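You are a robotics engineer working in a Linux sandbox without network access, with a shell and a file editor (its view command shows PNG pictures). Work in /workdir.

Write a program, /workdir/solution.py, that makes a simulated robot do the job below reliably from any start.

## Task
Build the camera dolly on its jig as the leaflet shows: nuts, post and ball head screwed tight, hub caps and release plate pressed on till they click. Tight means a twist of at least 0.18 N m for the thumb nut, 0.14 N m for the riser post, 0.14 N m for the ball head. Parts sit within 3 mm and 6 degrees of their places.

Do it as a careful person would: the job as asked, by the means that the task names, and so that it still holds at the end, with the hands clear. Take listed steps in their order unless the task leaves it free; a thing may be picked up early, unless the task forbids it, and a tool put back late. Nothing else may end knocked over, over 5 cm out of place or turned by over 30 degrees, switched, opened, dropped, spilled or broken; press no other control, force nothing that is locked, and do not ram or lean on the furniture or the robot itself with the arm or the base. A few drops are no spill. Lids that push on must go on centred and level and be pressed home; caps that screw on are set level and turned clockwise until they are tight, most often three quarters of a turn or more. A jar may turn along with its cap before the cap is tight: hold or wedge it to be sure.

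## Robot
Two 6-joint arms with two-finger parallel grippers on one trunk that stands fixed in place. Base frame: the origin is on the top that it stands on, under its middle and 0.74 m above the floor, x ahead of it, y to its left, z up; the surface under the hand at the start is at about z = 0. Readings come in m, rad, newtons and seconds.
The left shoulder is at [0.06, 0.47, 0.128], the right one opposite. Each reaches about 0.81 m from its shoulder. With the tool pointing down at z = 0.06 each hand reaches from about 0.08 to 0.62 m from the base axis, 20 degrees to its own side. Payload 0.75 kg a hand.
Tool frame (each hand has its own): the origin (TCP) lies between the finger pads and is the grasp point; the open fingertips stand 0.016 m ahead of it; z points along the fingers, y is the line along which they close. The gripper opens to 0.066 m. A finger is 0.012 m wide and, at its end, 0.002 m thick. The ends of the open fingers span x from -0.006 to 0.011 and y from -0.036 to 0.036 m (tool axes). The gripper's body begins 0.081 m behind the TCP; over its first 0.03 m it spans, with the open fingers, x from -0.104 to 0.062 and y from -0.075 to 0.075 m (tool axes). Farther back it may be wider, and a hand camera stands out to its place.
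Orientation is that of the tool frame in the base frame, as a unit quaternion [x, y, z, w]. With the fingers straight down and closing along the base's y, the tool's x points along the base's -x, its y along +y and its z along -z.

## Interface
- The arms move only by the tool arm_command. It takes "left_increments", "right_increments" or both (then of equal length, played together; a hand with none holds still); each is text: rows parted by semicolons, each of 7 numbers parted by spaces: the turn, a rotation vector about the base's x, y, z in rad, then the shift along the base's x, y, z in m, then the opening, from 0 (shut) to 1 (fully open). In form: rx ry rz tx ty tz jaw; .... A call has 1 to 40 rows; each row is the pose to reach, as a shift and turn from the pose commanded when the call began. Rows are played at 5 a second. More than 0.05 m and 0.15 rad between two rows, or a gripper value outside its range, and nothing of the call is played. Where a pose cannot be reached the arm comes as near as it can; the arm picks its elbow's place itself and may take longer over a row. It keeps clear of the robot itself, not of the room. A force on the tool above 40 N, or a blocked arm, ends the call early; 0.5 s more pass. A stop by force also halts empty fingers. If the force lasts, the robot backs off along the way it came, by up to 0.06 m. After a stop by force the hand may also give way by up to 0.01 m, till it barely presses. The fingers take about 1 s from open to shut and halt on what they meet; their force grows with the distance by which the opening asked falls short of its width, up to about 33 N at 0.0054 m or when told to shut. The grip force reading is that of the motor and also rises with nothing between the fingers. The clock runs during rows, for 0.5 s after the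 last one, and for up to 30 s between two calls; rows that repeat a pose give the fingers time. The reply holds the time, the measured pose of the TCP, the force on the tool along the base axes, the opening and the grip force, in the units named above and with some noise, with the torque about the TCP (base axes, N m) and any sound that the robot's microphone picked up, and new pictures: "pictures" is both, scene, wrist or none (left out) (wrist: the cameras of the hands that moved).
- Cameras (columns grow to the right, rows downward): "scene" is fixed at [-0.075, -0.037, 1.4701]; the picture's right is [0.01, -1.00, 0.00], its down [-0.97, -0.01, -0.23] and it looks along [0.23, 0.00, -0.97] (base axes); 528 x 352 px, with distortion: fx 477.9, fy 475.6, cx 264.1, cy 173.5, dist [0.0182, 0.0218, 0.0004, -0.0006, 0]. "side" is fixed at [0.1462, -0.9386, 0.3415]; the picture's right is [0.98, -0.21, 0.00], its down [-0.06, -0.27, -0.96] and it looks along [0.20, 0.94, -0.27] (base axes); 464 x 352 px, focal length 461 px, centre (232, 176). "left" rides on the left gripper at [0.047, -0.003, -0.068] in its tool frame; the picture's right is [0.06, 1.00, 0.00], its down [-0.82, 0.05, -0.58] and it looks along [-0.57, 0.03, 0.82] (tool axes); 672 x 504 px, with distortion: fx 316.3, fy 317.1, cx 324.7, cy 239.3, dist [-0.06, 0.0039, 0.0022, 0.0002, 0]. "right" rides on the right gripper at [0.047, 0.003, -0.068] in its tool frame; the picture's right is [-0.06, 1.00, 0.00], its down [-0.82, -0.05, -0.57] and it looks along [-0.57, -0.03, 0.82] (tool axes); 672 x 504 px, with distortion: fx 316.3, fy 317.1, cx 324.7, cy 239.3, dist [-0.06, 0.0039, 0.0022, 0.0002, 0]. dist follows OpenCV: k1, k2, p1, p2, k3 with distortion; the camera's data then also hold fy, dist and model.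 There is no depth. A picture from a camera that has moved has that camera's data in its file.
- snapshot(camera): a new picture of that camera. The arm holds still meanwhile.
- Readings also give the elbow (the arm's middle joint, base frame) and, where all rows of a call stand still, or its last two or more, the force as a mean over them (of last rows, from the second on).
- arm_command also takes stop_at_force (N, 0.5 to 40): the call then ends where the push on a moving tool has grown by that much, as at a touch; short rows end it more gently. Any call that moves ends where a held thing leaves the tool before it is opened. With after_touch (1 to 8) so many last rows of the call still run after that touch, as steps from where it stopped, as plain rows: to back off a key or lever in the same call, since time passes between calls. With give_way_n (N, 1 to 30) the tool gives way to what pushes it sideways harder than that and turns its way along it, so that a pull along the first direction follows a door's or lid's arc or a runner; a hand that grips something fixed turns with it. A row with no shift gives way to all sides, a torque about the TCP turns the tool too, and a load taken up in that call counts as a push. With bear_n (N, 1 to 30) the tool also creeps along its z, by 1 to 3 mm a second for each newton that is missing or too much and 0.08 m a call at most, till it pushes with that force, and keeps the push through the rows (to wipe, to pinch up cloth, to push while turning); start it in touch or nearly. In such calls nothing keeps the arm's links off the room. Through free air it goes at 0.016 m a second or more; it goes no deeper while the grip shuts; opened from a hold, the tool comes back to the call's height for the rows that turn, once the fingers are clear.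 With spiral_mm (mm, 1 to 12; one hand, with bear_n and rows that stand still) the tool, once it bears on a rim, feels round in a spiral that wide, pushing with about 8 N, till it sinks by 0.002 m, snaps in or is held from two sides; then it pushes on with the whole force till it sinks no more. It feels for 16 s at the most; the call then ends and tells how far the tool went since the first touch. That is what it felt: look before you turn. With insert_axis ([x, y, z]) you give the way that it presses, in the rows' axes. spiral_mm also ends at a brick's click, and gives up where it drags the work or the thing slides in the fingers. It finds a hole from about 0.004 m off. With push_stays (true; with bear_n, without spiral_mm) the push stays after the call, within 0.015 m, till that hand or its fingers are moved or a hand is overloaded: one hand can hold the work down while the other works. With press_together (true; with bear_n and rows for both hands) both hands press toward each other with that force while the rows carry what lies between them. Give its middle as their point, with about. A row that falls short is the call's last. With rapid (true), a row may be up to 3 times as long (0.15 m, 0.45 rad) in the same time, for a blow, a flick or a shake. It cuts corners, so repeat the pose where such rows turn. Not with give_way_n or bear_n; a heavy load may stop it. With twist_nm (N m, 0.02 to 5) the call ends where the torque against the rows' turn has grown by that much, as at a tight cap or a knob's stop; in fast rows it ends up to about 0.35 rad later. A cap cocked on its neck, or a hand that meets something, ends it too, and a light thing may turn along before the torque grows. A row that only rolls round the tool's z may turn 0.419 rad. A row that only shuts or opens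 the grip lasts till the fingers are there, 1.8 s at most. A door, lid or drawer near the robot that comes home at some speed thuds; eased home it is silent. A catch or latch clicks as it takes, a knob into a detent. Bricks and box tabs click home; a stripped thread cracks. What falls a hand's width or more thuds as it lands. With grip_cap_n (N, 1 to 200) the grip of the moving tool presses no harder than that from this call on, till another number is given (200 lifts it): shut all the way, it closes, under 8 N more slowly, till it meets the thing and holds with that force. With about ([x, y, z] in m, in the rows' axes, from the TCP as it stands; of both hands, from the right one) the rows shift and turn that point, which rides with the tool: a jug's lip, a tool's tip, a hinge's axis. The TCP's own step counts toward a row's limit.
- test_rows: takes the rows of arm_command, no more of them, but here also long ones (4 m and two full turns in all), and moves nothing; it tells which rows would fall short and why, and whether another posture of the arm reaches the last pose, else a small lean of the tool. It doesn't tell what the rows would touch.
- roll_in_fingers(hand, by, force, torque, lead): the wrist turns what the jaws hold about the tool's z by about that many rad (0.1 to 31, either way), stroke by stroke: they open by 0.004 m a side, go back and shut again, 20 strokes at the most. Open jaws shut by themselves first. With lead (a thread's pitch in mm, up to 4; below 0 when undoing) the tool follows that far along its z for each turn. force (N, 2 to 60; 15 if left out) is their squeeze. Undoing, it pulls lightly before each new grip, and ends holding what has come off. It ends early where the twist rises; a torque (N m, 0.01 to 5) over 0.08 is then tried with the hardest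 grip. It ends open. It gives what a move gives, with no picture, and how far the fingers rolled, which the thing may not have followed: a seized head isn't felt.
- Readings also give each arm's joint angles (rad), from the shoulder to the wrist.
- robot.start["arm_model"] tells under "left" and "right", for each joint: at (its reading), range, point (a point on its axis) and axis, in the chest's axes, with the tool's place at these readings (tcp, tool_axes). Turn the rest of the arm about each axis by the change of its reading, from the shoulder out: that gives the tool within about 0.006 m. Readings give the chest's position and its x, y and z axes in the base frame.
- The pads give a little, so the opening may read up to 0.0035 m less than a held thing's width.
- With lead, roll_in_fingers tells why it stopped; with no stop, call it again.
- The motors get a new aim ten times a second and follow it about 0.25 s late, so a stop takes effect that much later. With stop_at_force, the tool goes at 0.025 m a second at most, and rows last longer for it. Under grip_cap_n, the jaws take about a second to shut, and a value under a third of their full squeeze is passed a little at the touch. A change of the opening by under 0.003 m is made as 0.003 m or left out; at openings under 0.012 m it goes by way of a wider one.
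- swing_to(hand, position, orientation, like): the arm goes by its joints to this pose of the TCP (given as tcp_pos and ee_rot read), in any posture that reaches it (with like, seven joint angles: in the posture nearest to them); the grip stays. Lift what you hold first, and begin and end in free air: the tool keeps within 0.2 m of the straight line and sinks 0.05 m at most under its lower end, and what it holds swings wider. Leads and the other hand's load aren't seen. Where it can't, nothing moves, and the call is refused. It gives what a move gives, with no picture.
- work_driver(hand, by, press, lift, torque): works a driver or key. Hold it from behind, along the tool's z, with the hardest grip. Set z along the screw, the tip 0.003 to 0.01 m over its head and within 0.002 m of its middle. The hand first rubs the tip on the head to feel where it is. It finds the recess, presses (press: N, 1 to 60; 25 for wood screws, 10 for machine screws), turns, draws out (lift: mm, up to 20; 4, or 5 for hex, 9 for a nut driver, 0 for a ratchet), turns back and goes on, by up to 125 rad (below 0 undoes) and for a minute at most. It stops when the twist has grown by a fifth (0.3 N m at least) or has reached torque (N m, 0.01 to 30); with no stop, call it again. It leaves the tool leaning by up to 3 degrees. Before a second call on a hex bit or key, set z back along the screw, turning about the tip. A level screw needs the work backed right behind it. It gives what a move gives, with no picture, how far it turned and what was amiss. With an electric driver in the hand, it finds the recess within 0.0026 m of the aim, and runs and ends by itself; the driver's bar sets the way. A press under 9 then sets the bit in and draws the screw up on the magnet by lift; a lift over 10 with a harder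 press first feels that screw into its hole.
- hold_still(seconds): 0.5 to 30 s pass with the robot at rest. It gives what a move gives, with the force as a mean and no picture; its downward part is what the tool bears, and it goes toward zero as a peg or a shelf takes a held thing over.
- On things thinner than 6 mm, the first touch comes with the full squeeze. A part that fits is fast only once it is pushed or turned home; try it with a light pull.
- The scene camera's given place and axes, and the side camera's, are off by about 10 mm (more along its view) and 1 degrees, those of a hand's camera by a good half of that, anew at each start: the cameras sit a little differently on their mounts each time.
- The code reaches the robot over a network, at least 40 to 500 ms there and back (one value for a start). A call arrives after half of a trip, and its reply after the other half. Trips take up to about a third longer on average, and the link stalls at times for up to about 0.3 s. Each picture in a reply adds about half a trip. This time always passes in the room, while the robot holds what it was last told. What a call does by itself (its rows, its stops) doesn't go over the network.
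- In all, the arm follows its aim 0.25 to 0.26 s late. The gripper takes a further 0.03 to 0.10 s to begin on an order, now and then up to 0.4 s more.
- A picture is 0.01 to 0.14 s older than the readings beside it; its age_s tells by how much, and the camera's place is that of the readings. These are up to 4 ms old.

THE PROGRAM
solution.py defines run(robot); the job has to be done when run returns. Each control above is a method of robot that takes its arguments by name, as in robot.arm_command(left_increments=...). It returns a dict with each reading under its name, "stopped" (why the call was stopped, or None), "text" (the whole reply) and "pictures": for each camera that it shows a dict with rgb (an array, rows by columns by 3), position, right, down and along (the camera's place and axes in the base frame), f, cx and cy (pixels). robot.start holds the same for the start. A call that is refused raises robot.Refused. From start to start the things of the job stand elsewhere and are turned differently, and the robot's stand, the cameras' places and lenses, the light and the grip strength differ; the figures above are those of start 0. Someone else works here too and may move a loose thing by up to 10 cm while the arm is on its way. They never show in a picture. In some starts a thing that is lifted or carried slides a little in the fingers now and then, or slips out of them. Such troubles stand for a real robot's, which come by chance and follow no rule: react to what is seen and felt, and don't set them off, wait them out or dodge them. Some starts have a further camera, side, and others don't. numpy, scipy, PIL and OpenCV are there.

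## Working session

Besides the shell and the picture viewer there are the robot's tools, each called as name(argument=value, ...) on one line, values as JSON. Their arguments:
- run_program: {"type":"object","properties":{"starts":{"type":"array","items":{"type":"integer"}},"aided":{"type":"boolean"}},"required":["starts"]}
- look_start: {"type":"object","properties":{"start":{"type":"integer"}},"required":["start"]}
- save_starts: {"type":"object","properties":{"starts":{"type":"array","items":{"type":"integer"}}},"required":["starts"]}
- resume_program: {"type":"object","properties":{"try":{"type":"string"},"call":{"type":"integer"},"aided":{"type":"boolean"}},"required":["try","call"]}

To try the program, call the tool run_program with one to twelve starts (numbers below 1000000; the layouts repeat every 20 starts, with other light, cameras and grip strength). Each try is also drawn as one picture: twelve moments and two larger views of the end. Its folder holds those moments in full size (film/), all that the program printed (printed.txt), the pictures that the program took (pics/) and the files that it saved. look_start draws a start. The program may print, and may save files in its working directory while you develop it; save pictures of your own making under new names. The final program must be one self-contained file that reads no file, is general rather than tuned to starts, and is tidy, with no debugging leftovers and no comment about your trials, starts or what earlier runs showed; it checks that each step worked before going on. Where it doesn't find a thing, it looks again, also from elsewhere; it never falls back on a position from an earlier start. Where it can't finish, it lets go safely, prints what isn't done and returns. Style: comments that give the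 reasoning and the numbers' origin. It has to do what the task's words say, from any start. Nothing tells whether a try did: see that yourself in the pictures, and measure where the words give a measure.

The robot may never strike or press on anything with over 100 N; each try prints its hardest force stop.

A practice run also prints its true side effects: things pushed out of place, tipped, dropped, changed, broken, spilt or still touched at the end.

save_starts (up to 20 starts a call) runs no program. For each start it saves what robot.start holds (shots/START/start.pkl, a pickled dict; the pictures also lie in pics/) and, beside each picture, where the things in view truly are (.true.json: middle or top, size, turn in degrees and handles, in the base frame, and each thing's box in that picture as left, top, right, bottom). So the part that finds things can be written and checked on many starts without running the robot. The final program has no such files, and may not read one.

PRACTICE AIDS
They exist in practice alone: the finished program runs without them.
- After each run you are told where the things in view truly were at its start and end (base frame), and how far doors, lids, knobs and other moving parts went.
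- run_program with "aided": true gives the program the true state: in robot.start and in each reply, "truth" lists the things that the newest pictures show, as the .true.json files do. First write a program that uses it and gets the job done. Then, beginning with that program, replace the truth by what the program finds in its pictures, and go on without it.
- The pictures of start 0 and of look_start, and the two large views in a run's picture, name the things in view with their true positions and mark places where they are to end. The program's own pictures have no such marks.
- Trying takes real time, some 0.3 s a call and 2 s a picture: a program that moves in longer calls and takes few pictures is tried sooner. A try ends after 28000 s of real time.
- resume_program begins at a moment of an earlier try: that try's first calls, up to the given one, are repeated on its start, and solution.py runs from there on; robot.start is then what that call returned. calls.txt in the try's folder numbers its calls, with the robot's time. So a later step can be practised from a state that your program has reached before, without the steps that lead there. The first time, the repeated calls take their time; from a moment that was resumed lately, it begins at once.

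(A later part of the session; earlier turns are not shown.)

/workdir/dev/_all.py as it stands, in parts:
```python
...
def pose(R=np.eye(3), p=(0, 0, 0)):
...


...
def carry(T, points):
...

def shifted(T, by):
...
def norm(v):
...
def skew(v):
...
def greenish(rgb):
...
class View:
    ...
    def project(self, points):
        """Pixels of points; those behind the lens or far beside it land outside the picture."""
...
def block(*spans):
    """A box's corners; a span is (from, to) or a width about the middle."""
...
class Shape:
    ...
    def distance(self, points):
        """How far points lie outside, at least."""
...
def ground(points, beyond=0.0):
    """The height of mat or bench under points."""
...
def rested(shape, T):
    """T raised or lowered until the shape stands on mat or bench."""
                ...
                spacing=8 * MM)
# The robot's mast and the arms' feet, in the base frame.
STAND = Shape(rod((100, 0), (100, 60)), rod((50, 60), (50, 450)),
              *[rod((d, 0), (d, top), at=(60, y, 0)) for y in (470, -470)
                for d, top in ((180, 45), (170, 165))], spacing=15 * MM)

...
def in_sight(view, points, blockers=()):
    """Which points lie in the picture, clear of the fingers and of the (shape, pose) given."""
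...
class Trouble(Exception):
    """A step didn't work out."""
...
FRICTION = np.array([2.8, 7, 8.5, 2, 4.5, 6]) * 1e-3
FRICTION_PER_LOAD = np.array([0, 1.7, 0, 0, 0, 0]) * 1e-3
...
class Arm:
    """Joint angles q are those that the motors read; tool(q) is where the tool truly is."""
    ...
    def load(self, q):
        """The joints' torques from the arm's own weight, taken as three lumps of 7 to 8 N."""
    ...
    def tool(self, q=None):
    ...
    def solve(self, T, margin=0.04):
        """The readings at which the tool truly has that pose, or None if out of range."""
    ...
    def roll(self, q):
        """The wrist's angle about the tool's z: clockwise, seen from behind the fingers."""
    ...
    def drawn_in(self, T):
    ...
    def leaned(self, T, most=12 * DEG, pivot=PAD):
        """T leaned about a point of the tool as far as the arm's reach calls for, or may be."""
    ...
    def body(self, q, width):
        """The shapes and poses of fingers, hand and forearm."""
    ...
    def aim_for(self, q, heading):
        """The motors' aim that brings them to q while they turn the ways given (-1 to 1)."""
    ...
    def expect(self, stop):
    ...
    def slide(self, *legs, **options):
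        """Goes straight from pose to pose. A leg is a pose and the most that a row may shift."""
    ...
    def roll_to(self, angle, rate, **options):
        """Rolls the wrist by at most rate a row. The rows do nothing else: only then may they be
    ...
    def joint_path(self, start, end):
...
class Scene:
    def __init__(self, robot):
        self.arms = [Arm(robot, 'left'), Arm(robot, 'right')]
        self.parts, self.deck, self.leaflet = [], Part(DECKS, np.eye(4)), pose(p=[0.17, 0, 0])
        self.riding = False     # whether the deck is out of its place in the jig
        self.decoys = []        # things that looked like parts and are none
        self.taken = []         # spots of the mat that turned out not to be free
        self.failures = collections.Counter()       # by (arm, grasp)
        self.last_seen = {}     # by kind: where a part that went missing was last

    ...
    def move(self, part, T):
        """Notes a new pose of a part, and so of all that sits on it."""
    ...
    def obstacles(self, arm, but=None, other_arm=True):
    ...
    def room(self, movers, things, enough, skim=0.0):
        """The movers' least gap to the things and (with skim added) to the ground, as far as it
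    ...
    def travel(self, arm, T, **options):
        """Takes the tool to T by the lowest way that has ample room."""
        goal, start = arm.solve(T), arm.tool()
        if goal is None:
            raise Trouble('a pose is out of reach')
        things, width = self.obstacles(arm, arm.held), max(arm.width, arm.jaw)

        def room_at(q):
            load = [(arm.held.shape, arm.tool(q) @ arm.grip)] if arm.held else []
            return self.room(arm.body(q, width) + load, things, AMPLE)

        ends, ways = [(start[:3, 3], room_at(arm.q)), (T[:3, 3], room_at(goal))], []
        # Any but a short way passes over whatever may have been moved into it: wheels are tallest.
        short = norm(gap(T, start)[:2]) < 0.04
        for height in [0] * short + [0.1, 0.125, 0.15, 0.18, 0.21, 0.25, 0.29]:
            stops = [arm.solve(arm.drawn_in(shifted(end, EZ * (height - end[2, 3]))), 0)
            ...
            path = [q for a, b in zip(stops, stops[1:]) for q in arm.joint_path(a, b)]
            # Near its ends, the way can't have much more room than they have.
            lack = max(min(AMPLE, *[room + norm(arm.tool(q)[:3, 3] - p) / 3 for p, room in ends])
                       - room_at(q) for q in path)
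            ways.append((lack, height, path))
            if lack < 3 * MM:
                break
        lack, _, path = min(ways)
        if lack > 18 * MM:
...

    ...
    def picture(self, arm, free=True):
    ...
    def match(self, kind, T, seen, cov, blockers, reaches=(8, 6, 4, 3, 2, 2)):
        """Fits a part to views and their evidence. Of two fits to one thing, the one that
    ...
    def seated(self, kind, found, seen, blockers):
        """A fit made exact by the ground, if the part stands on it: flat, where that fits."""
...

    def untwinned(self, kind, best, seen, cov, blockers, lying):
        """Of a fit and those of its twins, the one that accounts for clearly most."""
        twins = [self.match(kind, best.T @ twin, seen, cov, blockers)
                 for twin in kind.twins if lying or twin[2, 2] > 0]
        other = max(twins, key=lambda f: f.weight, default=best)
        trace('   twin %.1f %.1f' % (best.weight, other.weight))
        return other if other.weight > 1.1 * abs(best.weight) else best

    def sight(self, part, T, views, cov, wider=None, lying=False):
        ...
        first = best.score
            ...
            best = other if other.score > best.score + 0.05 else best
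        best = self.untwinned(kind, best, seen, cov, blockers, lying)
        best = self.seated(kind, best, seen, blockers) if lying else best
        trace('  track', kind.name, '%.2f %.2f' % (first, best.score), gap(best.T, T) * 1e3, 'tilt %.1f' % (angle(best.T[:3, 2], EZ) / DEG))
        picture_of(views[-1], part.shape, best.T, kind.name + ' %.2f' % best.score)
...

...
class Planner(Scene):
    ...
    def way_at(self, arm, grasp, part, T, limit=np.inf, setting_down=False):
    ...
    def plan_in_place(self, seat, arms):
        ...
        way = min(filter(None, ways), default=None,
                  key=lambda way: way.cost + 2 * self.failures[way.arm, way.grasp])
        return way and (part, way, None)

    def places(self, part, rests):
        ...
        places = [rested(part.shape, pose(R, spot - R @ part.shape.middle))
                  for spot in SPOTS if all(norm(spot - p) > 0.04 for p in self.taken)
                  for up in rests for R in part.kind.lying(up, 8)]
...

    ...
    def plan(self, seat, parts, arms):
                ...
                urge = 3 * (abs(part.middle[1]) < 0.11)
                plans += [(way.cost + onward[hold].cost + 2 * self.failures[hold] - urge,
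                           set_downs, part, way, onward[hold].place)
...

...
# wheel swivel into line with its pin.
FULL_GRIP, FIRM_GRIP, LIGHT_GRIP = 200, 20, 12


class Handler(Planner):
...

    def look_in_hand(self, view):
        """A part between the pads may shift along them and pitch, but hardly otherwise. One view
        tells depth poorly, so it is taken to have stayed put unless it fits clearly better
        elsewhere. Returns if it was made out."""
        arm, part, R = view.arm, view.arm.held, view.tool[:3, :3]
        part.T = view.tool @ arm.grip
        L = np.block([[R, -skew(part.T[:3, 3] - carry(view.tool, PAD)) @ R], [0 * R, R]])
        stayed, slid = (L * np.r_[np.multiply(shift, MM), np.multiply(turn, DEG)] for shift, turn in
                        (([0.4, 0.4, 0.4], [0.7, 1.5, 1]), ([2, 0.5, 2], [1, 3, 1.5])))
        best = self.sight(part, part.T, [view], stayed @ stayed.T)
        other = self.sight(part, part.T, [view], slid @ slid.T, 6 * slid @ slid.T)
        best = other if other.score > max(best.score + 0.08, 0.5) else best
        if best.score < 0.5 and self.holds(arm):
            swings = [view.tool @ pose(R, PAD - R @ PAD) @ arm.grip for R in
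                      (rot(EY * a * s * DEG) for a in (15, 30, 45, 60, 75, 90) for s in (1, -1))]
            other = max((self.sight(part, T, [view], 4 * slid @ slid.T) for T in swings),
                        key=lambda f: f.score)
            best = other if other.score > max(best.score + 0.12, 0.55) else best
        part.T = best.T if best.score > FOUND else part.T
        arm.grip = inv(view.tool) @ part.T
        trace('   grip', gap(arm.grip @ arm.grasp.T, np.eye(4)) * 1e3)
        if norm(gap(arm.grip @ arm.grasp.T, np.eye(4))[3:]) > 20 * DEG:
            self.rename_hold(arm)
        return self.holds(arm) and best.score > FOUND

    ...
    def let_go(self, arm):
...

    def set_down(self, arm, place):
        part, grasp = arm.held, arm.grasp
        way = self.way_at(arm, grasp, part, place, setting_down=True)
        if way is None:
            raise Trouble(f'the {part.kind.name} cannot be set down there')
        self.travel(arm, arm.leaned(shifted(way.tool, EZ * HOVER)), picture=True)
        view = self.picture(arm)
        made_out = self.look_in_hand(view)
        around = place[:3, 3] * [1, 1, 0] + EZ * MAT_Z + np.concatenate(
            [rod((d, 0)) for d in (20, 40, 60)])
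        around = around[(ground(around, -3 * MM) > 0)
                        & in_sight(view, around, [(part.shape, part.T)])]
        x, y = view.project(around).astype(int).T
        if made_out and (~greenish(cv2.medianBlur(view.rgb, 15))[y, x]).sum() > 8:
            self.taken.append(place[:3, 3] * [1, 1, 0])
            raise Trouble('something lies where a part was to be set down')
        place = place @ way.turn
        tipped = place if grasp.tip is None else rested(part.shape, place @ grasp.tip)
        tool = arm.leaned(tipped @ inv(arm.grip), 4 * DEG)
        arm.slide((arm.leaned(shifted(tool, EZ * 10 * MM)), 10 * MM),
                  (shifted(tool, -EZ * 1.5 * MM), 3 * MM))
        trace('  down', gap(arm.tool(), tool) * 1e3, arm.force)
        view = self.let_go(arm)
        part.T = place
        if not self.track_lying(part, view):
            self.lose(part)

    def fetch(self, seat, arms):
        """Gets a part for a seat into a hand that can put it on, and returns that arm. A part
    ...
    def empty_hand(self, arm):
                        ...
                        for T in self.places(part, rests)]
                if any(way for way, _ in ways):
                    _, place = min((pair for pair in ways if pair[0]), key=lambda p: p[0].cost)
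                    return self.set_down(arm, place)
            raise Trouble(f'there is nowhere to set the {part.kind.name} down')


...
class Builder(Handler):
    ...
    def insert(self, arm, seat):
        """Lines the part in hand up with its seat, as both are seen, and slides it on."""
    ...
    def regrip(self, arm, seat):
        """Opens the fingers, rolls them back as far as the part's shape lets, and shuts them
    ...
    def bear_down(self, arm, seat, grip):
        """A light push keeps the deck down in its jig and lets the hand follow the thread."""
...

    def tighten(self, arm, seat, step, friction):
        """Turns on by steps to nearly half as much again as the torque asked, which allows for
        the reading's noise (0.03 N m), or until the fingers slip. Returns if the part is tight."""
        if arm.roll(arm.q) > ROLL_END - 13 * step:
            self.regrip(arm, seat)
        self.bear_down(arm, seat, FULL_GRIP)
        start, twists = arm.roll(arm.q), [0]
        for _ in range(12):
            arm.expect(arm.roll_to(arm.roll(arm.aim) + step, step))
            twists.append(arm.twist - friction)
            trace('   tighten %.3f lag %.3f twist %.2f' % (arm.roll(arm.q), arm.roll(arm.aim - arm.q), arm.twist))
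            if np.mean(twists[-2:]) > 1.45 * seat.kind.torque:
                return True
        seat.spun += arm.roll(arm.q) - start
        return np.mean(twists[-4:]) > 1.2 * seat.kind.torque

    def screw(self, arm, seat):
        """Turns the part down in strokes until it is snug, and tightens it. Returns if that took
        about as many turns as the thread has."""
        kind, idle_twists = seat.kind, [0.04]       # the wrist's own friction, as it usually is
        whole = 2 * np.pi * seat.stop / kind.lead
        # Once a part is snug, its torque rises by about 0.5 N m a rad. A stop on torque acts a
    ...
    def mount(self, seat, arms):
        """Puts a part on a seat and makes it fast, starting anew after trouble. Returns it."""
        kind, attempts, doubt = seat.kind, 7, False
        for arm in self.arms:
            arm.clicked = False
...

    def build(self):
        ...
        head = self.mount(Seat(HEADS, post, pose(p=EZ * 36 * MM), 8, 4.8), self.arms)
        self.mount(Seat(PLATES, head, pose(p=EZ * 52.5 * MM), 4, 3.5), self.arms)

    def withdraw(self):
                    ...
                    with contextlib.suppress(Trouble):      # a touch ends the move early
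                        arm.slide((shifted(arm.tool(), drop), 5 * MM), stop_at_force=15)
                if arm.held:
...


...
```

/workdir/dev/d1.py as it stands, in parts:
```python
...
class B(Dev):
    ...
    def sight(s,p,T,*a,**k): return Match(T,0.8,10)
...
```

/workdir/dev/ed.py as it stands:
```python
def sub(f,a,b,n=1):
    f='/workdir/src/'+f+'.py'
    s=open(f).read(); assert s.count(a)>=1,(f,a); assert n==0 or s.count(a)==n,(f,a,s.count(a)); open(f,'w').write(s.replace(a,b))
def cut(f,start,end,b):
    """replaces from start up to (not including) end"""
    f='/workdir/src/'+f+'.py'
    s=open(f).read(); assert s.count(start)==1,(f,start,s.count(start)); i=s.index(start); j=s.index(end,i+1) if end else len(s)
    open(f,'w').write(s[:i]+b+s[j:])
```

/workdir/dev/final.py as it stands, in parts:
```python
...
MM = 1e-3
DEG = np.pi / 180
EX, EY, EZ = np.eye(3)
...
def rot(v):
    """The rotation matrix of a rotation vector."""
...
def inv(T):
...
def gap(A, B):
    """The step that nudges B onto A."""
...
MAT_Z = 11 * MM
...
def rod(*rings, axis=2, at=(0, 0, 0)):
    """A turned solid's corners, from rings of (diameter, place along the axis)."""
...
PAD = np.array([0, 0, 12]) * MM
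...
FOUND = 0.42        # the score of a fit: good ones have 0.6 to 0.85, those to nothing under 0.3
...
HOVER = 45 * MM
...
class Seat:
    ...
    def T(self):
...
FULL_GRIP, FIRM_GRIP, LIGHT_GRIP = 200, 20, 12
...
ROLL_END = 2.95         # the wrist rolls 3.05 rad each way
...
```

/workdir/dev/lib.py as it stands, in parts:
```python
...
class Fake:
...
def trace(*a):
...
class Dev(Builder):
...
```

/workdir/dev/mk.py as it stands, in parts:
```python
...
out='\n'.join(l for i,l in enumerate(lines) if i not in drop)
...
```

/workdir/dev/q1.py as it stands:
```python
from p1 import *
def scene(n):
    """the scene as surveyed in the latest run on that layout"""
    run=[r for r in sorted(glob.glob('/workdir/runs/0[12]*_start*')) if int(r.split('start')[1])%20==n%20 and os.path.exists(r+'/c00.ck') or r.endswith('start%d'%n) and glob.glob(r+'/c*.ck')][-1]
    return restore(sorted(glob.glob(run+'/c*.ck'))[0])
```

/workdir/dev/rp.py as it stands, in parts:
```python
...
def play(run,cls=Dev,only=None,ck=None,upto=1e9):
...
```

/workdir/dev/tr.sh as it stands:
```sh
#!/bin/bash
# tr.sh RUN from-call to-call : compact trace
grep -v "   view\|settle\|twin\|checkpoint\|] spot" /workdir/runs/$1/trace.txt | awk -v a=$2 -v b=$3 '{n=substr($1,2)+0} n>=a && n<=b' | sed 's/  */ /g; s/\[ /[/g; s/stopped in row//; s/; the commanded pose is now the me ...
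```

```bash
cd /workdir/dev; cat rp.py; ./tr.sh 021_start30 640 684 150 | grep -v "track\|deck"; python3 tt.py 021_start30 plate,head 636 684;  ./tr.sh 021_start28 110 150 150 | grep -v "track\|deck" | head -50
```

```text
"""replays a run's log through the program; play(run, cls, only)"""
from lib import *
import lib,sys
class Done(BaseException): pass
class Player:
    class Refused(Exception): pass
    def __init__(s,run,upto=1e9):
        s.log=[l for l in load('/workdir/runs/%s/log.pkl'%run) if l[1]!='note']; s.start=s.o=s.log[0][3]; s.n=1; s.t=0; s.upto=upto
        d=[t for t in s.start.get('truth',[]) if 'deck' in t['name']]; s.O=np.array(d[0]['centre'])*[1,1,0] if d else None
    def note(s,**k): pass
    def __getattr__(s,name):
        if name.startswith('__'): raise AttributeError
        def call(**kw):
            if s.n>=len(s.log) or s.n>s.upto: raise Done
            l=s.log[s.n]; assert l[1]==name and set(l[2])==set(kw),(s.n,l[1],name,list(kw),list(l[2]))
            s.n+=1; s.o=l[3]; s.t=s.o['t']; return s.o
        return call
    def truth(s,kind,p):
        ts=[t for t in s.o.get('truth',[]) if kind.name.split()[-1] in t['name']]
        if not ts: return None
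        t=min(ts,key=lambda t:norm(t['centre']-s.O-p)); return np.array(t['centre'])-s.O,t
def play(run,cls=Dev,only=None,ck=None,upto=1e9):
    os.makedirs('/tmp/rp',exist_ok=True); os.chdir('/tmp/rp')
    r=Player(run,upto)
    try:
        if ck: s=restore('/workdir/runs/%s/%s.ck'%(run,ck),r); s.__class__=cls
        else: s=cls(r); s.survey()
        s.r=r; s.only=only; s.count=0; s.build()
    except (Done,Trouble): pass
    return s
lib.checkpoint=lambda *a:None
[640 1584] stirred to 0.5 [0.67 0.13 5.21] 5.0 [-3.3 -3.7 0.3]
[642 1586] grip [-0.44 -0.0 0.95 -3.99 -9.66 2.91]
[644 1589] pushed to 0.5 [-0.52 -0.2 5.15] 4.1 [-2.5 -5.7 1.0]
[645 1593] stirred to 0.5 [-0.66 0.73 8.77] 4.6 [-5.1 -11.0 -3.8]
[646 1597] stirred to 0.5 [0.18 0.45 5.36] 4.2 [-6.1 -10.9 -2.1]
[649 1600] grip [-0.41 -0.08 0.8 -10.57 -11.17 1.79]
[650 1603] pushed to 0.5 [-0.55 0.24 5.46] 4.0 [-5.2 -7.6 0.2]
[652 1608] stirred to 0.5 [-0.97 0.99 7.38] 4.1 [-5.0 -10.8 -4.0]
[653 1612] stirred to 0.5 [-0.5 0.14 5.24] 3.7 [-6.6 -10.9 -2.1]
[653 1612] TROUBLE the release plate does not go on
[656 1624] grip [-1.46 0.01 4.76 -6.71 71.6 -3.49]
[658 1628] down [0.07 0.5 0.73 4.58 0.03 -6.89] [-0.8 -1.8 12.6]
[663 1642] plan release plate 0 1.8 right pick 0.0 slack 5.0 tilt 0 [-41.75 -274.47 18.18] None
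[668 1654] grabbed w 38.8 of 40.0 [0.71 -0.26 0.35 0.7 0.17 4.64] [-1.6 -1.1 -0.5]
[671 1666] grip [0.56 0.13 0.1 5.61 -13.96 -1.77]
[673 1670] pushed to 0.5 [-0.21 -0.09 4.85] 4.1 [0.3 -1.6 1.9]
[675 1673] on seat release plate 0.79 [0.5 3.37 1.29]
[677 1677] on plate [0.31 0.52 0.91 6.28 -3.12 -3.81] [-5.9 -10.4 -2.4] False
[678 1679] press right 12 [0.1 -0.48 -0.97 -1.97 0.84 -0.53] [1.4 2.0 10.8] False w 18.0
[679 1680] press right 19 [-0.01 -0.6 -0.99 -2.24 1.0 -0.46] [-1.4 -0.8 13.6] False w 17.7
[680 1681] ['heard: snap']
[680 1681] press right 26 [0.1 -1.06 -1.5 -4.29 1.79 0.01] [-2.7 -5.2 15.9] True w 17.3
[636] p 1,0 z145 y-70 t10 h 0,0 z81 y-69 t0 |[637] p 0,0 z134 y-69 t6 h 0,0 z81 y-69 t0 |[639] p 0,0 z136 y-69 t5 h 0,0 z81 y-69 t0 |[640] p 0,0 z135 y-69 t5 h 0,0 z81 y-69 t0 |[641] p 0,0 z140 y-69 t6 h 0,0 z81 y-69 t0 |[642] p -2,0 z145 y-69 t7 h 0,0 z81 y-69 t0 |[644] p 0,0 z135 y-68 t6 h 0,0 z81 y-69 t0 |[645] p 1,1 z138 y-68 t6 h 0,0 z81 y-69 t0 |[646] p 1,0 z135 y-68 t6 h 1,0 z81 y-68 t0 |[648] p 1,1 z141 y-68 t7 h 1,1 z81 y-68 t0 |[649] p -1,1 z144 y-68 t7 h 1,1 z81 y-68 t0 |[650] p 1,0 z135 y-68 t6 h 1,1 z81 y-68 t0 |[652] p 1,1 z137 y-68 t6 h 1,0 z81 y-68 t0 |[653] p 1,0 z135 y-68 t6 h 1,1 z81 y-68 t0 |[655] p -38,-274 z126 y135 t6 h 1,0 z81 y-68 t0 |[656] p -41,-276 z47 y135 t7 h 1,0 z81 y-68 t0 |[657] p -41,-276 z47 y135 t8 h 1,0 z81 y-68 t0 |[658] p -42,-275 z11 y134 t0 h 1,0 z81 y-68 t0 |[668] p -41,-275 z11 y135 t0 h 1,0 z81 y-68 t0 |[669] p -40,-275 z38 y134 t0 h 1,0 z81 y-68 t0 |[670] p 5,-13 z155 y-76 t6 h 1,0 z81 y-68 t0 |[671] p 0,0 z150 y-67 t7 h 1,0 z81 y-68 t0 |[673] p 0,0 z135 y-68 t5 h 1,0 z81 y-68 t0 |[674] p 0,0 z136 y-68 t0 h 1,0 z81 y-68 t0 |[677] p 1,1 z136 y-68 t0 h 1,0 z81 y-68 t0 |[678] p 1,0 z134 y-68 t3 h 1,0 z81 y-68 t0 |[680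] p 0,0 z134 y-68 t0 h 1,0 z81 y-68 t0 |[681] p 1,0 z134 y-68 t0 h 1,0 z81 y-68 t0
[110 281] w 26.6 [0.64 -0.98 0.44] [0.7 0.9 -0.2] -0.03
[112 284] stroke -2.95 to -0.74 twist 0.01 spun 37.2 False [-0.4 -1.3 2.9] w 26.6 out 0.5
[114 287] stop  5 (right hand): the torque grew by the amount asked
[115 288] stroke -0.74 to -0.24 twist 0.03 spun 37.6 True [2.4 2.2 2.2] w 26.6 out 0.3
[117 290] tighten -0.192 lag 0.018 twist 0.18
[118 291] tighten -0.126 lag 0.022 twist 0.24
[119 292] tighten -0.061 lag 0.027 twist 0.27
[120 293] tighten 0.007 lag 0.029 twist 0.35
[123 297] plan thumb nut 0 1.8 left pick 0.0 slack 5.0 tilt 0 [116.89 343.32 18.02] None
[128 309] grabbed w 27.2 of 28.0 [0.26 -1.06 0.36 -0.43 -6.2 1.22] [-0.1 -0.6 0.1]
[130 316] grip [-0.26 0.08 0.93 -12.29 23.12 -2.61]
[132 319] pushed to 7.0 [0.29 -2.14 12.04] 3.9 [-1.3 2.1 0.8]
[133 323] stirred to 7.0 [0.4 -0.98 11.41] 3.7 [2.4 -6.6 -0.4]
[134 327] stirred to 6.9 [-0.68 -1.27 11.31] 3.5 [4.0 -13.1 1.6]
[137 330] grip [-0.45 0.04 1.15 -18.27 23.04 -2.04]
[138 332] pushed to 7.0 [0.64 -2.92 12.3] 4.2 [1.2 -0.3 1.5]
[140 337] stirred to 7.0 [-0.99 -1.08 10.44] 3.5 [3.8 -14.9 3.6]
[141 341] stirred to 5.9 [-0.58 -1.67 10.33] 3.5 [2.9 -11.5 1.4]
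[143 343] grip [-0.41 0.01 1.16 -19.77 17.18 -1.68]
[145 346] pushed to 7.0 [1.44 -2.38 11.32] 3.6 [-3.6 8.0 -0.5]
[146 350] stirred to 6.8 [0.62 -0.71 10.66] 3.3 [4.0 -13.7 1.6]
[147 354] stirred to 6.2 [0.47 0.38 10.38] 3.1 [-0.7 2.5 -3.3]
[147 354] TROUBLE the thumb nut does not go on
[149 362] grip [-0.38 0.04 1.02 -9.59 5.62 -0.82]
```

```bash
cd /workdir/dev; python3 tt.py 021_start28 nut,axle 128 175; ./tr.sh 021_start28 128 172 150 | grep  "deck\|plan\|push\|stirr\|grip\|track" | cut -c1-120; for s in 20 21 22 24 26 28 29 30 31 32 33 37; do echo -n "$s: "; awk '/ plan /{k=$4} /stirred/{c[k]++} /pushed/{p[k]++} END{for(x in p) printf "%s %d/%d  ", x, c[x], p[x]; print ""}' ../runs/021_start$s/trace.txt; done
```

```text
[128] n 117,342 z11 y-73 t1 a 68,0 z42 y89 t0 |[129] n 118,342 z38 y-73 t1 a 68,0 z42 y89 t0 |[130] n -68,-3 z86 y31 t5 a -68,0 z42 y-91 t0 |[132] n -68,-4 z69 y30 t3 a -68,0 z42 y-91 t0 |[133] n -68,-2 z69 y30 t3 a -68,0 z42 y-91 t0 |[134] n -69,-3 z69 y30 t3 a -68,0 z42 y-91 t0 |[135] n -68,-3 z69 y30 t3 a -68,0 z42 y-91 t0 |[136] n -69,-3 z75 y30 t3 a -68,0 z42 y-91 t0 |[137] n -67,-2 z83 y30 t4 a -68,0 z42 y-91 t0 |[138] n -68,-5 z70 y30 t3 a -68,0 z42 y-91 t0 |[139] n -68,-5 z69 y30 t4 a -68,0 z42 y-91 t0 |[140] n -70,-3 z68 y30 t3 a -68,0 z42 y-91 t0 |[141] n -69,-4 z68 y30 t3 a -68,0 z42 y-91 t0 |[142] n -68,-3 z74 y30 t3 a -68,0 z42 y-91 t0 |[143] n -69,0 z82 y30 t3 a -68,0 z42 y-91 t0 |[145] n -68,-4 z69 y30 t3 a -68,0 z42 y-91 t0 |[146] n -69,-2 z68 y30 t3 a -68,0 z42 y-91 t0 |[147] n -69,-1 z68 y30 t3 a -68,0 z42 y-91 t0 |[148] n -69,-2 z70 y30 t3 a -68,0 z42 y-91 t0 |[149] n 0,276 z56 y-91 t1 a -68,0 z42 y-91 t0 |[150] n -1,276 z55 y-90 t1 a -68,0 z42 y-91 t0 |[151] n 1,275 z11 y-91 t1 a -68,0 z42 y-91 t0 |[152] n 1,275 z11 y-91 t0 a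 -68,0 z42 y-91 t0 |[153] n 1,275 z11 y-91 t0 a 68,0 z42 y89 t0 |[154] n 1,275 z11 y-91 t0 a -68,0 z42 y-91 t0 |[155] n 68,0 z58 y142 t0 a -68,0 z42 y-91 t0 |[157] n 68,0 z58 y142 t0 a 68,0 z42 y89 t0 |[159] n 68,0 z58 y142 t0 a -68,0 z42 y-91 t0 |[160] n 1,275 z11 y-91 t0 a -68,0 z42 y-91 t0 |[164] n 1,275 z38 y-91 t0 a -68,0 z42 y-91 t0 |[165] n -69,-1 z84 y26 t4 a -68,0 z42 y-91 t0 |[167] n -69,0 z68 y25 t3 a -68,0 z42 y-91 t0 |[168] n -69,0 z64 y25 t0 a -68,-1 z42 y-91 t0 |[169] n -68,0 z64 y25 t0 a -68,-1 z42 y-90 t0 |[170] n -69,1 z64 y26 t0 a -68,0 z42 y-91 t0 |[171] n -69,1 z63 y68 t0 a -68,0 z42 y-91 t0 |[172] n -68,1 z63 y67 t0 a -68,0 z42 y-91 t0
[130 316] track thumb nut 0.8 0.8 [-0.18 0.53 -0.61 -19.55 17.6 0.74] tilt 5.6
[130 316] track thumb nut 0.81 0.81 [-0.18 0.72 -0.94 -16.98 25.02 0.46] tilt 5.4
[130 316] grip [-0.26 0.08 0.93 -12.29 23.12 -2.61]
[130 316] deck first 0.49 others []
[130 316] deck 0.49 331 [-0.18 -0.56 0.0 0.07 -0.0 10.63]
[132 319] pushed to 7.0 [0.29 -2.14 12.04] 3.9 [-1.3 2.1 0.8]
[133 323] stirred to 7.0 [0.4 -0.98 11.41] 3.7 [2.4 -6.6 -0.4]
[134 327] stirred to 6.9 [-0.68 -1.27 11.31] 3.5 [4.0 -13.1 1.6]
[137 330] track thumb nut 0.82 0.82 [-0.03 0.19 -0.23 1.63 5.71 -0.91] tilt 4.7
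[137 330] track thumb nut 0.83 0.83 [-0.01 0.25 -0.31 5.03 5.58 -0.76] tilt 4.5
[137 330] grip [-0.45 0.04 1.15 -18.27 23.04 -2.04]
[137 330] deck first 0.51 others []
[137 330] deck 0.51 317 [-0.82 -0.6 0.02 -0.09 -0.24 12.95]
[138 332] pushed to 7.0 [0.64 -2.92 12.3] 4.2 [1.2 -0.3 1.5]
[140 337] stirred to 7.0 [-0.99 -1.08 10.44] 3.5 [3.8 -14.9 3.6]
[141 341] stirred to 5.9 [-0.58 -1.67 10.33] 3.5 [2.9 -11.5 1.4]
[143 343] track thumb nut 0.82 0.82 [0.02 0.07 -0.02 6.06 0.0 -0.13] tilt 3.8
[143 343] track thumb nut 0.82 0.82 [0.03 0.07 -0.01 5.69 -1.32 -0.11] tilt 3.9
[143 343] grip [-0.41 0.01 1.16 -19.77 17.18 -1.68]
[143 343] deck first 0.56 others []
[143 343] deck 0.56 348 [-0.95 -0.65 0.01 -0.03 -0.16 10.27]
[145 346] pushed to 7.0 [1.44 -2.38 11.32] 3.6 [-3.6 8.0 -0.5]
[146 350] stirred to 6.8 [0.62 -0.71 10.66] 3.3 [4.0 -13.7 1.6]
[147 354] stirred to 6.2 [0.47 0.38 10.38] 3.1 [-0.7 2.5 -3.3]
[149 362] track thumb nut 0.64 0.64 [0.02 -0.27 0.14 -15.36 -0.95 -0.92] tilt 0.6
[149 362] track thumb nut 0.64 0.64 [0.06 -0.31 0.08 -19.34 -0.8 -4.53] tilt 0.4
[149 362] grip [-0.38 0.04 1.02 -9.59 5.62 -0.82]
[153 369] track thumb nut 0.72 0.72 [0.56 0.3 -0.01 0.38 -0.39 7.19] tilt 0.0
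[156 380] deck first 0.49 others []
[156 380] deck 0.49 522 [-0.41 0.03 -0.01 0.71 0.29 4.79]
[156 380] plan thumb nut 0 1.7 left pick 0.0 slack 5.0 tilt 0 [0.55 275.3 17.99] None
[160 401] track thumb nut 0.72 0.72 [0.0 -0.02 -0.0 0.25 -0.14 40.1] tilt 0.0
[165 413] track thumb nut 0.81 0.81 [-0.25 -0.01 -0.76 -28.84 14.94 3.01] tilt 5.4
[165 413] track thumb nut 0.82 0.82 [-0.22 0.22 -1.13 -23.34 15.37 3.26] tilt 5.1
[165 413] grip [-0.67 0.13 1.43 -6.95 31.54 -4.59]
[165 413] deck first 0.44 others []
[165 413] deck 0.44 361 [-0.57 -0.47 0.03 0.22 -0.15 2.2]
[167 416] pushed to 7.0 [0.19 0.37 10.31] 4.0 [-3.4 11.5 2.5]
[168 420] stirred to 5.8 [0.06 0.75 5.93] 3.4 [-0.6 2.4 -5.8]
[169 420] pushed to 3.5 [0.27 0.2 5.65] 3.6 [0.8 0.6 8.7]
20: ball 0/2  wheel 0/26  axle 2/12  hub 1/8  thumb 0/4  riser 2/2  release 0/1  
21: ball 1/2  wheel 0/25  axle 3/10  hub 0/8  thumb 1/4  riser 1/1  release 0/1  
22: ball 0/2  wheel 4/25  axle 1/12  hub 2/8  thumb 4/5  riser 0/2  release 0/1  
24: ball 0/2  wheel 1/25  axle 1/10  hub 0/8  thumb 5/6  riser 0/2  release 2/1  
26: ball 0/2  wheel 0/24  axle 1/10  hub 0/8  thumb 1/4  riser 0/2  release 0/1  
28: ball 0/2  wheel 0/24  axle 3/10  hub 1/8  thumb 7/7  riser 0/2  release 0/1  
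29: ball 1/2  wheel 2/23  axle 0/10  hub 3/9  thumb 1/4  riser 0/2  release 0/1  
30: ball 2/1  wheel 1/24  axle 2/10  hub 1/8  thumb 1/4  riser 0/2  release 6/4  
31: ball 0/2  wheel 1/24  axle 1/10  hub 3/8  thumb 0/4  riser 0/2  release 0/1  
32: ball 0/2  wheel 2/24  axle 3/11  hub 2/9  thumb 2/4  riser 1/1  release 0/1  
33: ball 0/2  wheel 0/24  axle 0/10  hub 0/8  thumb 0/4  riser 0/2  release 0/1  
37: ball 0/2  wheel 0/24  axle 0/10  hub 2/8  thumb 1/4  riser 1/2  release 0/1  
```

```bash
cd /workdir/dev; cat > t25.py <<'EOF'
from lib import *
import sys,re
run='021_start28'; L=load('/workdir/runs/%s/log.pkl'%run); a=Arm(Fake(L[0][3]),'left'); last=None
for n,name,kw,o,dt,tm in L:
    if name=='note' and kw['arm']=='left':
        q,aim=kw['q'],kw['aim']; ld=a.load(q); fr=FRICTION+FRICTION_PER_LOAD*np.abs(ld)
        if 129<=n-1<=147 or 164<=n-1<=168: print(n-1,'dq',np.round((q-last)*1e3).astype(int),'lag/fric',np.round((aim-a.aim_for(q,0))/fr,1),'q',q)
        last=q
for r in sorted(glob.glob('/workdir/runs/021*/trace.txt')):
    E=[]; first=False
    for l in open(r):
        if '   grip [' in l: first=True
        if ' pushed ' in l and first:
            v=[float(x) for x in re.findall(r'\[([^\]]*)\]',l)[1].split()]; E.append(np.hypot(*v[:2])); first=False
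    print(r[-12:-10],' '.join('%.1f'%e for e in E))
EOF
python3 t25.py
```

```text
129 dq [  0 -39 -39   2  79   0] lag/fric [ 0.10 -1.30 -0.60 -0.50  1.40 -0.70] q [ 0.49  0.32  1.72  0.02  1.07 -0.01]
130 dq [  747   494 -1019     0   450  2558] lag/fric [ 0.40  1.30 -0.90  1.60  1.50  0.80] q [1.24 0.81 0.70 0.02 1.52 2.55]
132 dq [  8  35  -9 -21   0  -9] lag/fric [ 0.80  1.20  0.00 -1.20 -1.00 -0.30] q [1.25 0.85 0.69 0.00 1.52 2.54]
133 dq [ 0 -2  5 -1  0  9] lag/fric [-1.00 -0.70  1.40  1.10 -1.00  0.20] q [1.25 0.85 0.70 0.00 1.52 2.55]
134 dq [ 1  4 -8  3  6  0] lag/fric [-1.30 -0.90  2.30 -0.60 -2.40  0.20] q [1.25 0.85 0.69 0.00 1.53 2.55]
136 dq [  1 -21  20   0 -13  -2] lag/fric [ 0.80 -1.00 -0.00 -0.10  0.60  0.00] q [1.25 0.83 0.71 0.00 1.52 2.55]
137 dq [ -2 -13  -5  -7   8  -8] lag/fric [-0.70 -0.90 -1.30  1.30  2.20 -0.20] q [ 1.25  0.82  0.70 -0.00  1.53  2.54]
138 dq [  4  27  -7   0 -10  12] lag/fric [ 1.00  1.30 -0.60 -1.60  0.90  0.90] q [ 1.25  0.84  0.70 -0.00  1.52  2.55]
140 dq [ 2  0  5  0  5 -4] lag/fric [-1.60 -0.70  0.80  0.10 -0.30  1.50] q [ 1.25  0.84  0.70 -0.00  1.52  2.55]
141 dq [ -1   7 -12   2   7   2] lag/fric [-1.30 -0.90  2.20 -0.70 -1.90  1.20] q [ 1.25  0.85  0.69 -0.00  1.53  2.55]
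142 dq [ -3 -15   9   0  -5  -3] lag/fric [ 0.90 -1.30  1.20 -0.00 -1.20  0.00] q [1.25 0.84 0.70 0.00 1.52 2.54]
143 dq [  2 -19  10  -5   9   7] lag/fric [ 0.90 -0.90  0.10  0.20  0.60  0.40] q [ 1.25  0.82  0.71 -0.01  1.53  2.55]
145 dq [ -2  29 -10   5 -16  -9] lag/fric [-0.50  1.30 -0.80  0.70  1.00 -0.40] q [ 1.25  0.85  0.70 -0.00  1.52  2.54]
146 dq [ 0 -5 11  0 -1  7] lag/fric [-0.70 -0.50 -0.00  0.30  1.10  0.40] q [ 1.25  0.84  0.71 -0.00  1.52  2.55]
147 dq [ 0 -1  3 -2  2  2] lag/fric [-0.80 -0.40 -0.40  1.30  0.50  0.10] q [ 1.25  0.84  0.71 -0.00  1.52  2.55]
164 dq [  0 -47 -38   1  85   0] lag/fric [ 0.10 -1.20 -0.90 -0.10  1.70 -0.50] q [0.81 0.17 1.94 0.02 1.01 0.06]
165 dq [  431   649 -1245     1   533  2478] lag/fric [ 0.50  1.00 -0.20  0.70 -1.70  0.70] q [1.24 0.82 0.69 0.03 1.54 2.53]
167 dq [  8  22  16 -26 -16  -7] lag/fric [ 0.90  1.50 -0.30 -0.00  0.30  0.30] q [ 1.25  0.84  0.71 -0.00  1.52  2.53]
168 dq [-1 11 -7  3  5  5] lag/fric [-0.60 -0.90  0.50  0.00 -1.00  1.30] q [1.25 0.85 0.70 0.00 1.53 2.53]
20 1.1 1.0 0.6 0.4 0.6 0.2 0.9 0.5 1.1 0.8 0.5 0.6 1.0 0.8 0.5
21 0.8 1.4 1.0 0.5 1.1 1.0 0.9 1.2 1.3 1.4 1.2 0.7 0.7 0.8 0.8
22 0.7 0.5 1.0 0.3 1.1 2.3 1.1 1.4 0.5 3.4 0.7 0.8 0.2 0.1 0.8 0.4
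24 1.0 0.8 0.2 1.2 0.9 0.5 0.9 0.1 1.3 0.9 1.1 1.0 0.5 1.0 0.2 0.8 1.5
26 0.1 0.7 0.1 0.4 0.9 1.1 0.4 1.0 0.3 0.6 0.1 1.8 0.2 1.3 0.4
28 0.5 0.7 0.5 2.2 3.0 2.8 0.4 2.6 1.0 1.0 1.2 1.3 2.9 1.2 0.6 0.2 1.1 0.5
29 0.7 0.9 0.2 0.9 0.9 1.3 1.0 1.3 0.7 3.9 0.6 0.8 1.3 0.9 1.4 0.4
30 1.3 0.7 0.9 0.6 0.8 1.1 0.9 1.2 0.9 1.1 0.6 1.2 0.6 0.2 0.3 0.6 0.6 0.2
31 0.6 1.2 0.6 0.4 0.2 0.9 0.8 1.5 0.9 3.4 2.5 1.1 1.5 0.6 0.5
32 0.5 1.0 0.5 0.9 2.8 0.6 0.9 0.7 3.1 0.8 0.6 0.3 1.1 0.0 0.5
33 0.9 1.0 0.7 0.2 1.1 0.8 0.2 0.6 0.6 0.8 0.9 0.3 0.3 0.8 0.5
37 1.2 1.1 0.4 0.6 1.0 0.9 1.0 1.1 3.2 1.3 1.1 0.6 1.0 0.8 0.9
```

```bash
cd /workdir/dev; cat > t26.py <<'EOF'
from rp import *
names={id(v):k for k,v in vars(lib).items() if isinstance(v,Shape)}
class B(Dev):
    def travel(s,arm,T,**o):
        try: return Dev.travel(s,arm,T,**o)
        except Trouble as t:
            if 'clear' not in str(t): raise
            goal,start=arm.solve(T),arm.tool(); things=s.obstacles(arm,arm.held); print('from',arm.q,start[:3,3],'to',goal,T[:3,3])
            def worst(q):
                M=arm.body(q,arm.width)+[(arm.held.shape,arm.tool(q)@arm.grip)]
                return min((round(s.room([m],[t],AMPLE)*1e3),names.get(id(m[0]),'fing'),names.get(id(t[0]),'?')) for m in M for t in things)
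            print(worst(arm.q),worst(goal))
            for height in [0.1, 0.125, 0.15, 0.18, 0.21, 0.25, 0.29]:
                stops = [arm.solve(arm.drawn_in(shifted(end, EZ * (height - end[2, 3]))), 0) for end in (start, T) if end[2, 3] < height - 0.01]
                st=[q is not None for q in stops]
                stops = [arm.q] + [q for q in stops if q is not None] + [goal]
                path = [q for a, b in zip(stops, stops[1:]) for q in arm.joint_path(a, b)]
                w=min((worst(q),i) for i,q in enumerate(path)); print(height,st,w,len(path),arm.tool(path[w[1]])[:3,3]*1e3)
            raise Done
play('021_start30',B,ck=sys.argv[1])
EOF
python3 t26.py c03 2>&1 | tail -12 & python3 t26.py c13 > /tmp/o2 2>&1; wait; tail -12 /tmp/o2
```

```text
from [ 1.50  0.72  1.24 -0.88  0.69  1.30] [-0.12 -0.18  0.06] to [ 1.60  0.22  2.06 -1.02  0.96 -1.09] [-0.13  0.06  0.07]
(24, 'FOREARM', 'STAND') (18, 'NUT', 'DECK')
0.1 [True, True] ((-14, 'HAND', 'STAND'), 13) 21 [-128.91  -23.60   99.89]
0.125 [True, True] ((-14, 'HAND', 'STAND'), 14) 23 [-128.90  -23.63  126.02]
0.15 [True, True] ((-14, 'HAND', 'STAND'), 14) 24 [-128.87  -23.69  152.10]
0.18 [True, True] ((-14, 'HAND', 'STAND'), 15) 25 [-128.83  -23.86  183.34]
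0.21 [True, True] ((-14, 'HAND', 'STAND'), 16) 27 [-128.77  -24.21  214.61]
0.25 [True, True] ((-14, 'HAND', 'STAND'), 18) 29 [-128.68  -25.28  256.64]
0.29 [True, True] ((-14, 'HAND', 'STAND'), 19) 32 [-128.56  -20.24  296.45]
ball head: the right arm was stopped: stopped in row 1 (right hand): the held thing left the tool; the commanded pose is now the measured one
ball head: the ball head is not where it was
ball head: the ball head is not where it was
from [-0.07  0.75  1.25  0.60  1.80  0.69] [ 0.17 -0.42  0.06] to [ 1.30  0.80  0.89  0.29  0.72 -0.46] [-0.11  0.18  0.11]
(25, 'FOREARM', '?') (25, 'FOREARM', '?')
0.1 [True] ((-35, 'HAND', 'LEAFLET'), 8) 21 [ 167.93 -171.22   63.00]
0.125 [True, True] ((-28, 'HAND', 'LEAFLET'), 9) 23 [ 167.56 -169.96   83.14]
0.15 [True, True] ((-19, 'HAND', 'LEAFLET'), 9) 24 [ 167.58 -169.07  108.71]
0.18 [True, True] ((-7, 'HAND', 'LEAFLET'), 10) 26 [ 167.20 -167.76  139.68]
0.21 [True, True] ((5, 'HAND', 'LEAFLET'), 10) 27 [ 169.04 -199.62  173.31]
0.25 [False, True] ((-26, 'HAND', 'LEAFLET'), 7) 23 [ 168.14 -178.25   85.99]
0.29 [False, True] ((-17, 'HAND', 'LEAFLET'), 7) 24 [ 163.89 -181.02  102.47]
```

```bash
cd /workdir/dev; cat > e24.py <<'EOF'
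from ed import *
# E
sub('c_shape',"""              *[rod((d, 0), (d, top), at=(60, y, 0)) for y in (470, -470)
                for d, top in ((180, 45), (170, 165))], spacing=15 * MM)""",
"""              *[rod((d, low), (d, top), at=(60, y, 0)) for y in (470, -470)
                for d, low, top in ((180, 0, 70), (210, 70, 165))], spacing=15 * MM)""")
sub('c_shape',"# The robot's mast and the arms' feet, in the base frame.","# The robot's mast, the arms' feet and the room that it keeps round its shoulders (base frame).")
# H
cut('g_scene','        short = norm(gap(T, start)','            # Near its ends','''        heights = [0] * (norm(gap(T, start)[:2]) < 0.04) + [0.1, 0.125, 0.15, 0.18, 0.21, 0.25]
        midway = arm.tool((arm.q + goal) / 2)
        for detour, height in itertools.product((False, True), heights):
            stops = [shifted(end, EZ * (height - end[2, 3])) if end[2, 3] < height - 0.01 else None
                     for end in (start, T)]
            if detour and height:   # over the mat's middle line, between the mast and the leaflet
                stops.insert(1, pose(midway[:3, :3], [0, midway[1, 3], height]))
            stops = [arm.solve(arm.drawn_in(stop), 0) for stop in stops if stop is not None]
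            stops = [arm.q] + [q for q in stops if q is not None] + [goal]
            path = [q for a, b in zip(stops, stops[1:]) for q in arm.joint_path(a, b)]
''')
sub('g_scene',"""            ways.append((lack, height, path))
""","""            ways.append((lack, path))
""")
sub('g_scene',"lack, _, path = min(ways)","lack, path = min(ways, key=lambda way: way[0])")
# C
sub('g_scene','''    def untwinned(self, kind, best, seen, cov, blockers, lying):
        """Of a fit and those of its twins, the one that accounts for clearly most."""
        twins = [self.match(kind, best.T @ twin, seen, cov, blockers)
                 for twin in kind.twins if lying or twin[2, 2] > 0]
''','''    def untwinned(self, kind, best, seen, cov, blockers, lying):
        """Of a fit and those of its twins, the one that accounts for clearly most. Only a part
        that lies about may be upside down."""
        twins = [self.match(kind, best.T @ twin, seen, cov, blockers)
                 for twin in kind.twins if lying or twin[2, 2] > 0]
''')
sub('g_scene',"""        best = self.untwinned(kind, best, seen, cov, blockers, lying)
        best = self.seated(kind, best, seen, blockers) if lying else best
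""","""        if part is not views[0].arm.held:
            best = self.untwinned(kind, best, seen, cov, blockers, lying)
        best = self.seated(kind, best, seen, blockers) if lying else best
""")
# B
cut('i_build','    def look_in_hand(','        part.T = best.T if best.score > FOUND else part.T\n        arm.grip','''    def look_in_hand(self, view):
        """A part between the pads may slide along them and swing about them, but hardly move
        otherwise. One view tells depth poorly, so it is taken to have stayed put unless it fits
        clearly better elsewhere. Returns if it was made out."""
        arm, part, R = view.arm, view.arm.held, view.tool[:3, :3]
        part.T, pad = view.tool @ arm.grip, carry(view.tool, PAD)
        L = np.block([[R, -skew(part.T[:3, 3] - pad) @ R], [0 * R, R]])
        stayed, slid = (L * np.r_[np.multiply(shift, MM), np.multiply(turn, DEG)] for shift, turn in
                        (([0.4, 0.4, 0.4], [0.7, 1.5, 1]), ([2, 0.5, 2], [1, 3, 1.5])))
        best = self.sight(part, part.T, [view], stayed @ stayed.T)
        others = [self.sight(part, part.T, [view], slid @ slid.T, 6 * slid @ slid.T)]
        if best.score < 0.55:
            sunk = [shifted(part.T, -EZ * by * MM) for by in (6, 12, 18, 24)]
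            others += [self.sight(part, T, [view], slid @ slid.T) for T in sunk
                       if part.shape.distance(carry(inv(T), pad)) < 5 * MM]
        other = max(others, key=lambda f: f.score)
        best = other if other.score > max(best.score + 0.08, 0.5) else best
        if best.score < 0.5:
            swings = [rot(R[:, 1] * a * DEG) for a in range(-90, 91, 15) if a]
            other = max((self.sight(part, pose(S, pad - S @ pad) @ part.T, [view],
                                    4 * slid @ slid.T) for S in swings), key=lambda f: f.score)
            best = other if other.score > max(best.score + 0.12, 0.55) else best
''')
# A, I
cut('i_build','    def set_down(','        view = self.let_go(arm)\n        part.T = place','''    def set_down(self, arm, place):
        part, grasp = arm.held, arm.grasp
        self.avoided.append(place[:3, 3] * [1, 1, 0])   # until it has turned out to be free
        way = self.way_at(arm, grasp, part, place, setting_down=True)
        if way is None:
            raise Trouble(f'the {part.kind.name} cannot be set down there')
        self.travel(arm, arm.leaned(shifted(way.tool, EZ * HOVER)), picture=True)
        view = self.picture(arm)
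        made_out = self.look_in_hand(view)
        around = place[:3, 3] * [1, 1, 0] + EZ * MAT_Z + np.concatenate(
            [rod((d, 0)) for d in (20, 40, 60)])
        around = around[(ground(around, -3 * MM) > 0)
                        & in_sight(view, around, [(part.shape, part.T)])]
        x, y = view.project(around).astype(int).T
        if made_out and (~greenish(cv2.medianBlur(view.rgb, 15))[y, x]).sum() > 8:
            raise Trouble('something lies where a part was to be set down')
        place = place @ way.turn
        tipped = place if grasp.tip is None else rested(part.shape, place @ grasp.tip)
        tool = arm.leaned(tipped @ inv(arm.grip), 4 * DEG)
        try:    # A part that hangs lower than it seemed to touches early, which ends the move.
            arm.slide((arm.leaned(shifted(tool, EZ * 10 * MM)), 10 * MM),
                      (shifted(tool, -EZ * 1.5 * MM), 3 * MM), stop_at_force=TOUCH)
        except Trouble:
            if gap(arm.tool(), tool)[2] > 25 * MM:
                raise
        trace('  down', gap(arm.tool(), tool) * 1e3, arm.force)
        self.avoided.pop()
''')
sub('i_build',"""FULL_GRIP, FIRM_GRIP, LIGHT_GRIP = 200, 20, 12
""","""FULL_GRIP, FIRM_GRIP, LIGHT_GRIP = 200, 20, 12
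TOUCH = 22      # N; the shoulder's friction alone reads 20 N more going down than going up
""")
sub('i_build',"stop_at_force=15)","stop_at_force=TOUCH)")
sub('g_scene',"        self.taken = []         # spots of the mat that turned out not to be free","        self.avoided = []       # spots of the mat where setting a part down has failed")
sub('h_plan',"for p in self.taken)","for p in self.avoided)")
sub('i_build',"""                if any(way for way, _ in ways):
                    _, place = min((pair for pair in ways if pair[0]), key=lambda p: p[0].cost)
                    return self.set_down(arm, place)
""","""                costs = [(way.cost + 4 * norm(T[:2, 3] * [3, 1]), T) for way, T in ways if way]
                if costs:       # well inside the mat's edges, in case it topples
                    return self.set_down(arm, min(costs, key=lambda cost: cost[0])[1])
""")
# D
sub('i_build',"""        kind, attempts, doubt = seat.kind, 7, False
""","""        kind, attempts, doubt = seat.kind, 12, False
        self.avoided.clear()
""")
sub('h_plan',"way.cost + 2 * self.failures[way.arm, way.grasp])","way.cost + 2 * self.failures[way.arm, way.grasp] ** 2)")
sub('h_plan',"2 * self.failures[hold] - urge,","2 * self.failures[hold] ** 2 - urge,")
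# F
cut('i_build','    def tighten(','    def screw(','''    def tighten(self, arm, seat, step, friction):
        """Turns on by steps until the torque is beyond the one asked by well over the noise
        (0.03 N m a reading) of its last two or its last four readings. Returns if it got there
        before the fingers began to roll off the part."""
        if arm.roll(arm.q) > ROLL_END - 13 * step:
            self.regrip(arm, seat)
        self.bear_down(arm, seat, FULL_GRIP)
        start, width, twists, asked = arm.roll(arm.q), arm.width, [0, 0, 0], seat.kind.torque
        while len(twists) < 15 and arm.width > width - 1.5 * MM:
            arm.expect(arm.roll_to(arm.roll(arm.aim) + step, step))
            twists.append(arm.twist - friction)
            trace('   tighten %.3f lag %.3f twist %.2f' % (arm.roll(arm.q), arm.roll(arm.aim - arm.q), arm.twist))
            if np.mean(twists[-2:]) > 1.45 * asked or np.mean(twists[-4:]) > 1.3 * asked:
                return True
        seat.spun += arm.roll(arm.q) - start
        if np.mean(twists[-4:]) > 1.2 * asked:      # a weak grip slips at about this torque
            return True
        self.regrip(arm, seat)
        return False

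''')
# G
sub('i_build',"pose(p=EZ * 52.5 * MM), 4, 3.5)","pose(p=EZ * 52.5 * MM), 5.5, 4.5)")
EOF
python3 e24.py; python3 mk.py; python3 d1.py 3 | tail -3; sed -i 's/^            raise Done/            raise Done/' t26.py
```

```text
undefined set() unused {'run'} unread attrs set()
2291 lines
893.7999999999982 499 15.400899636
```

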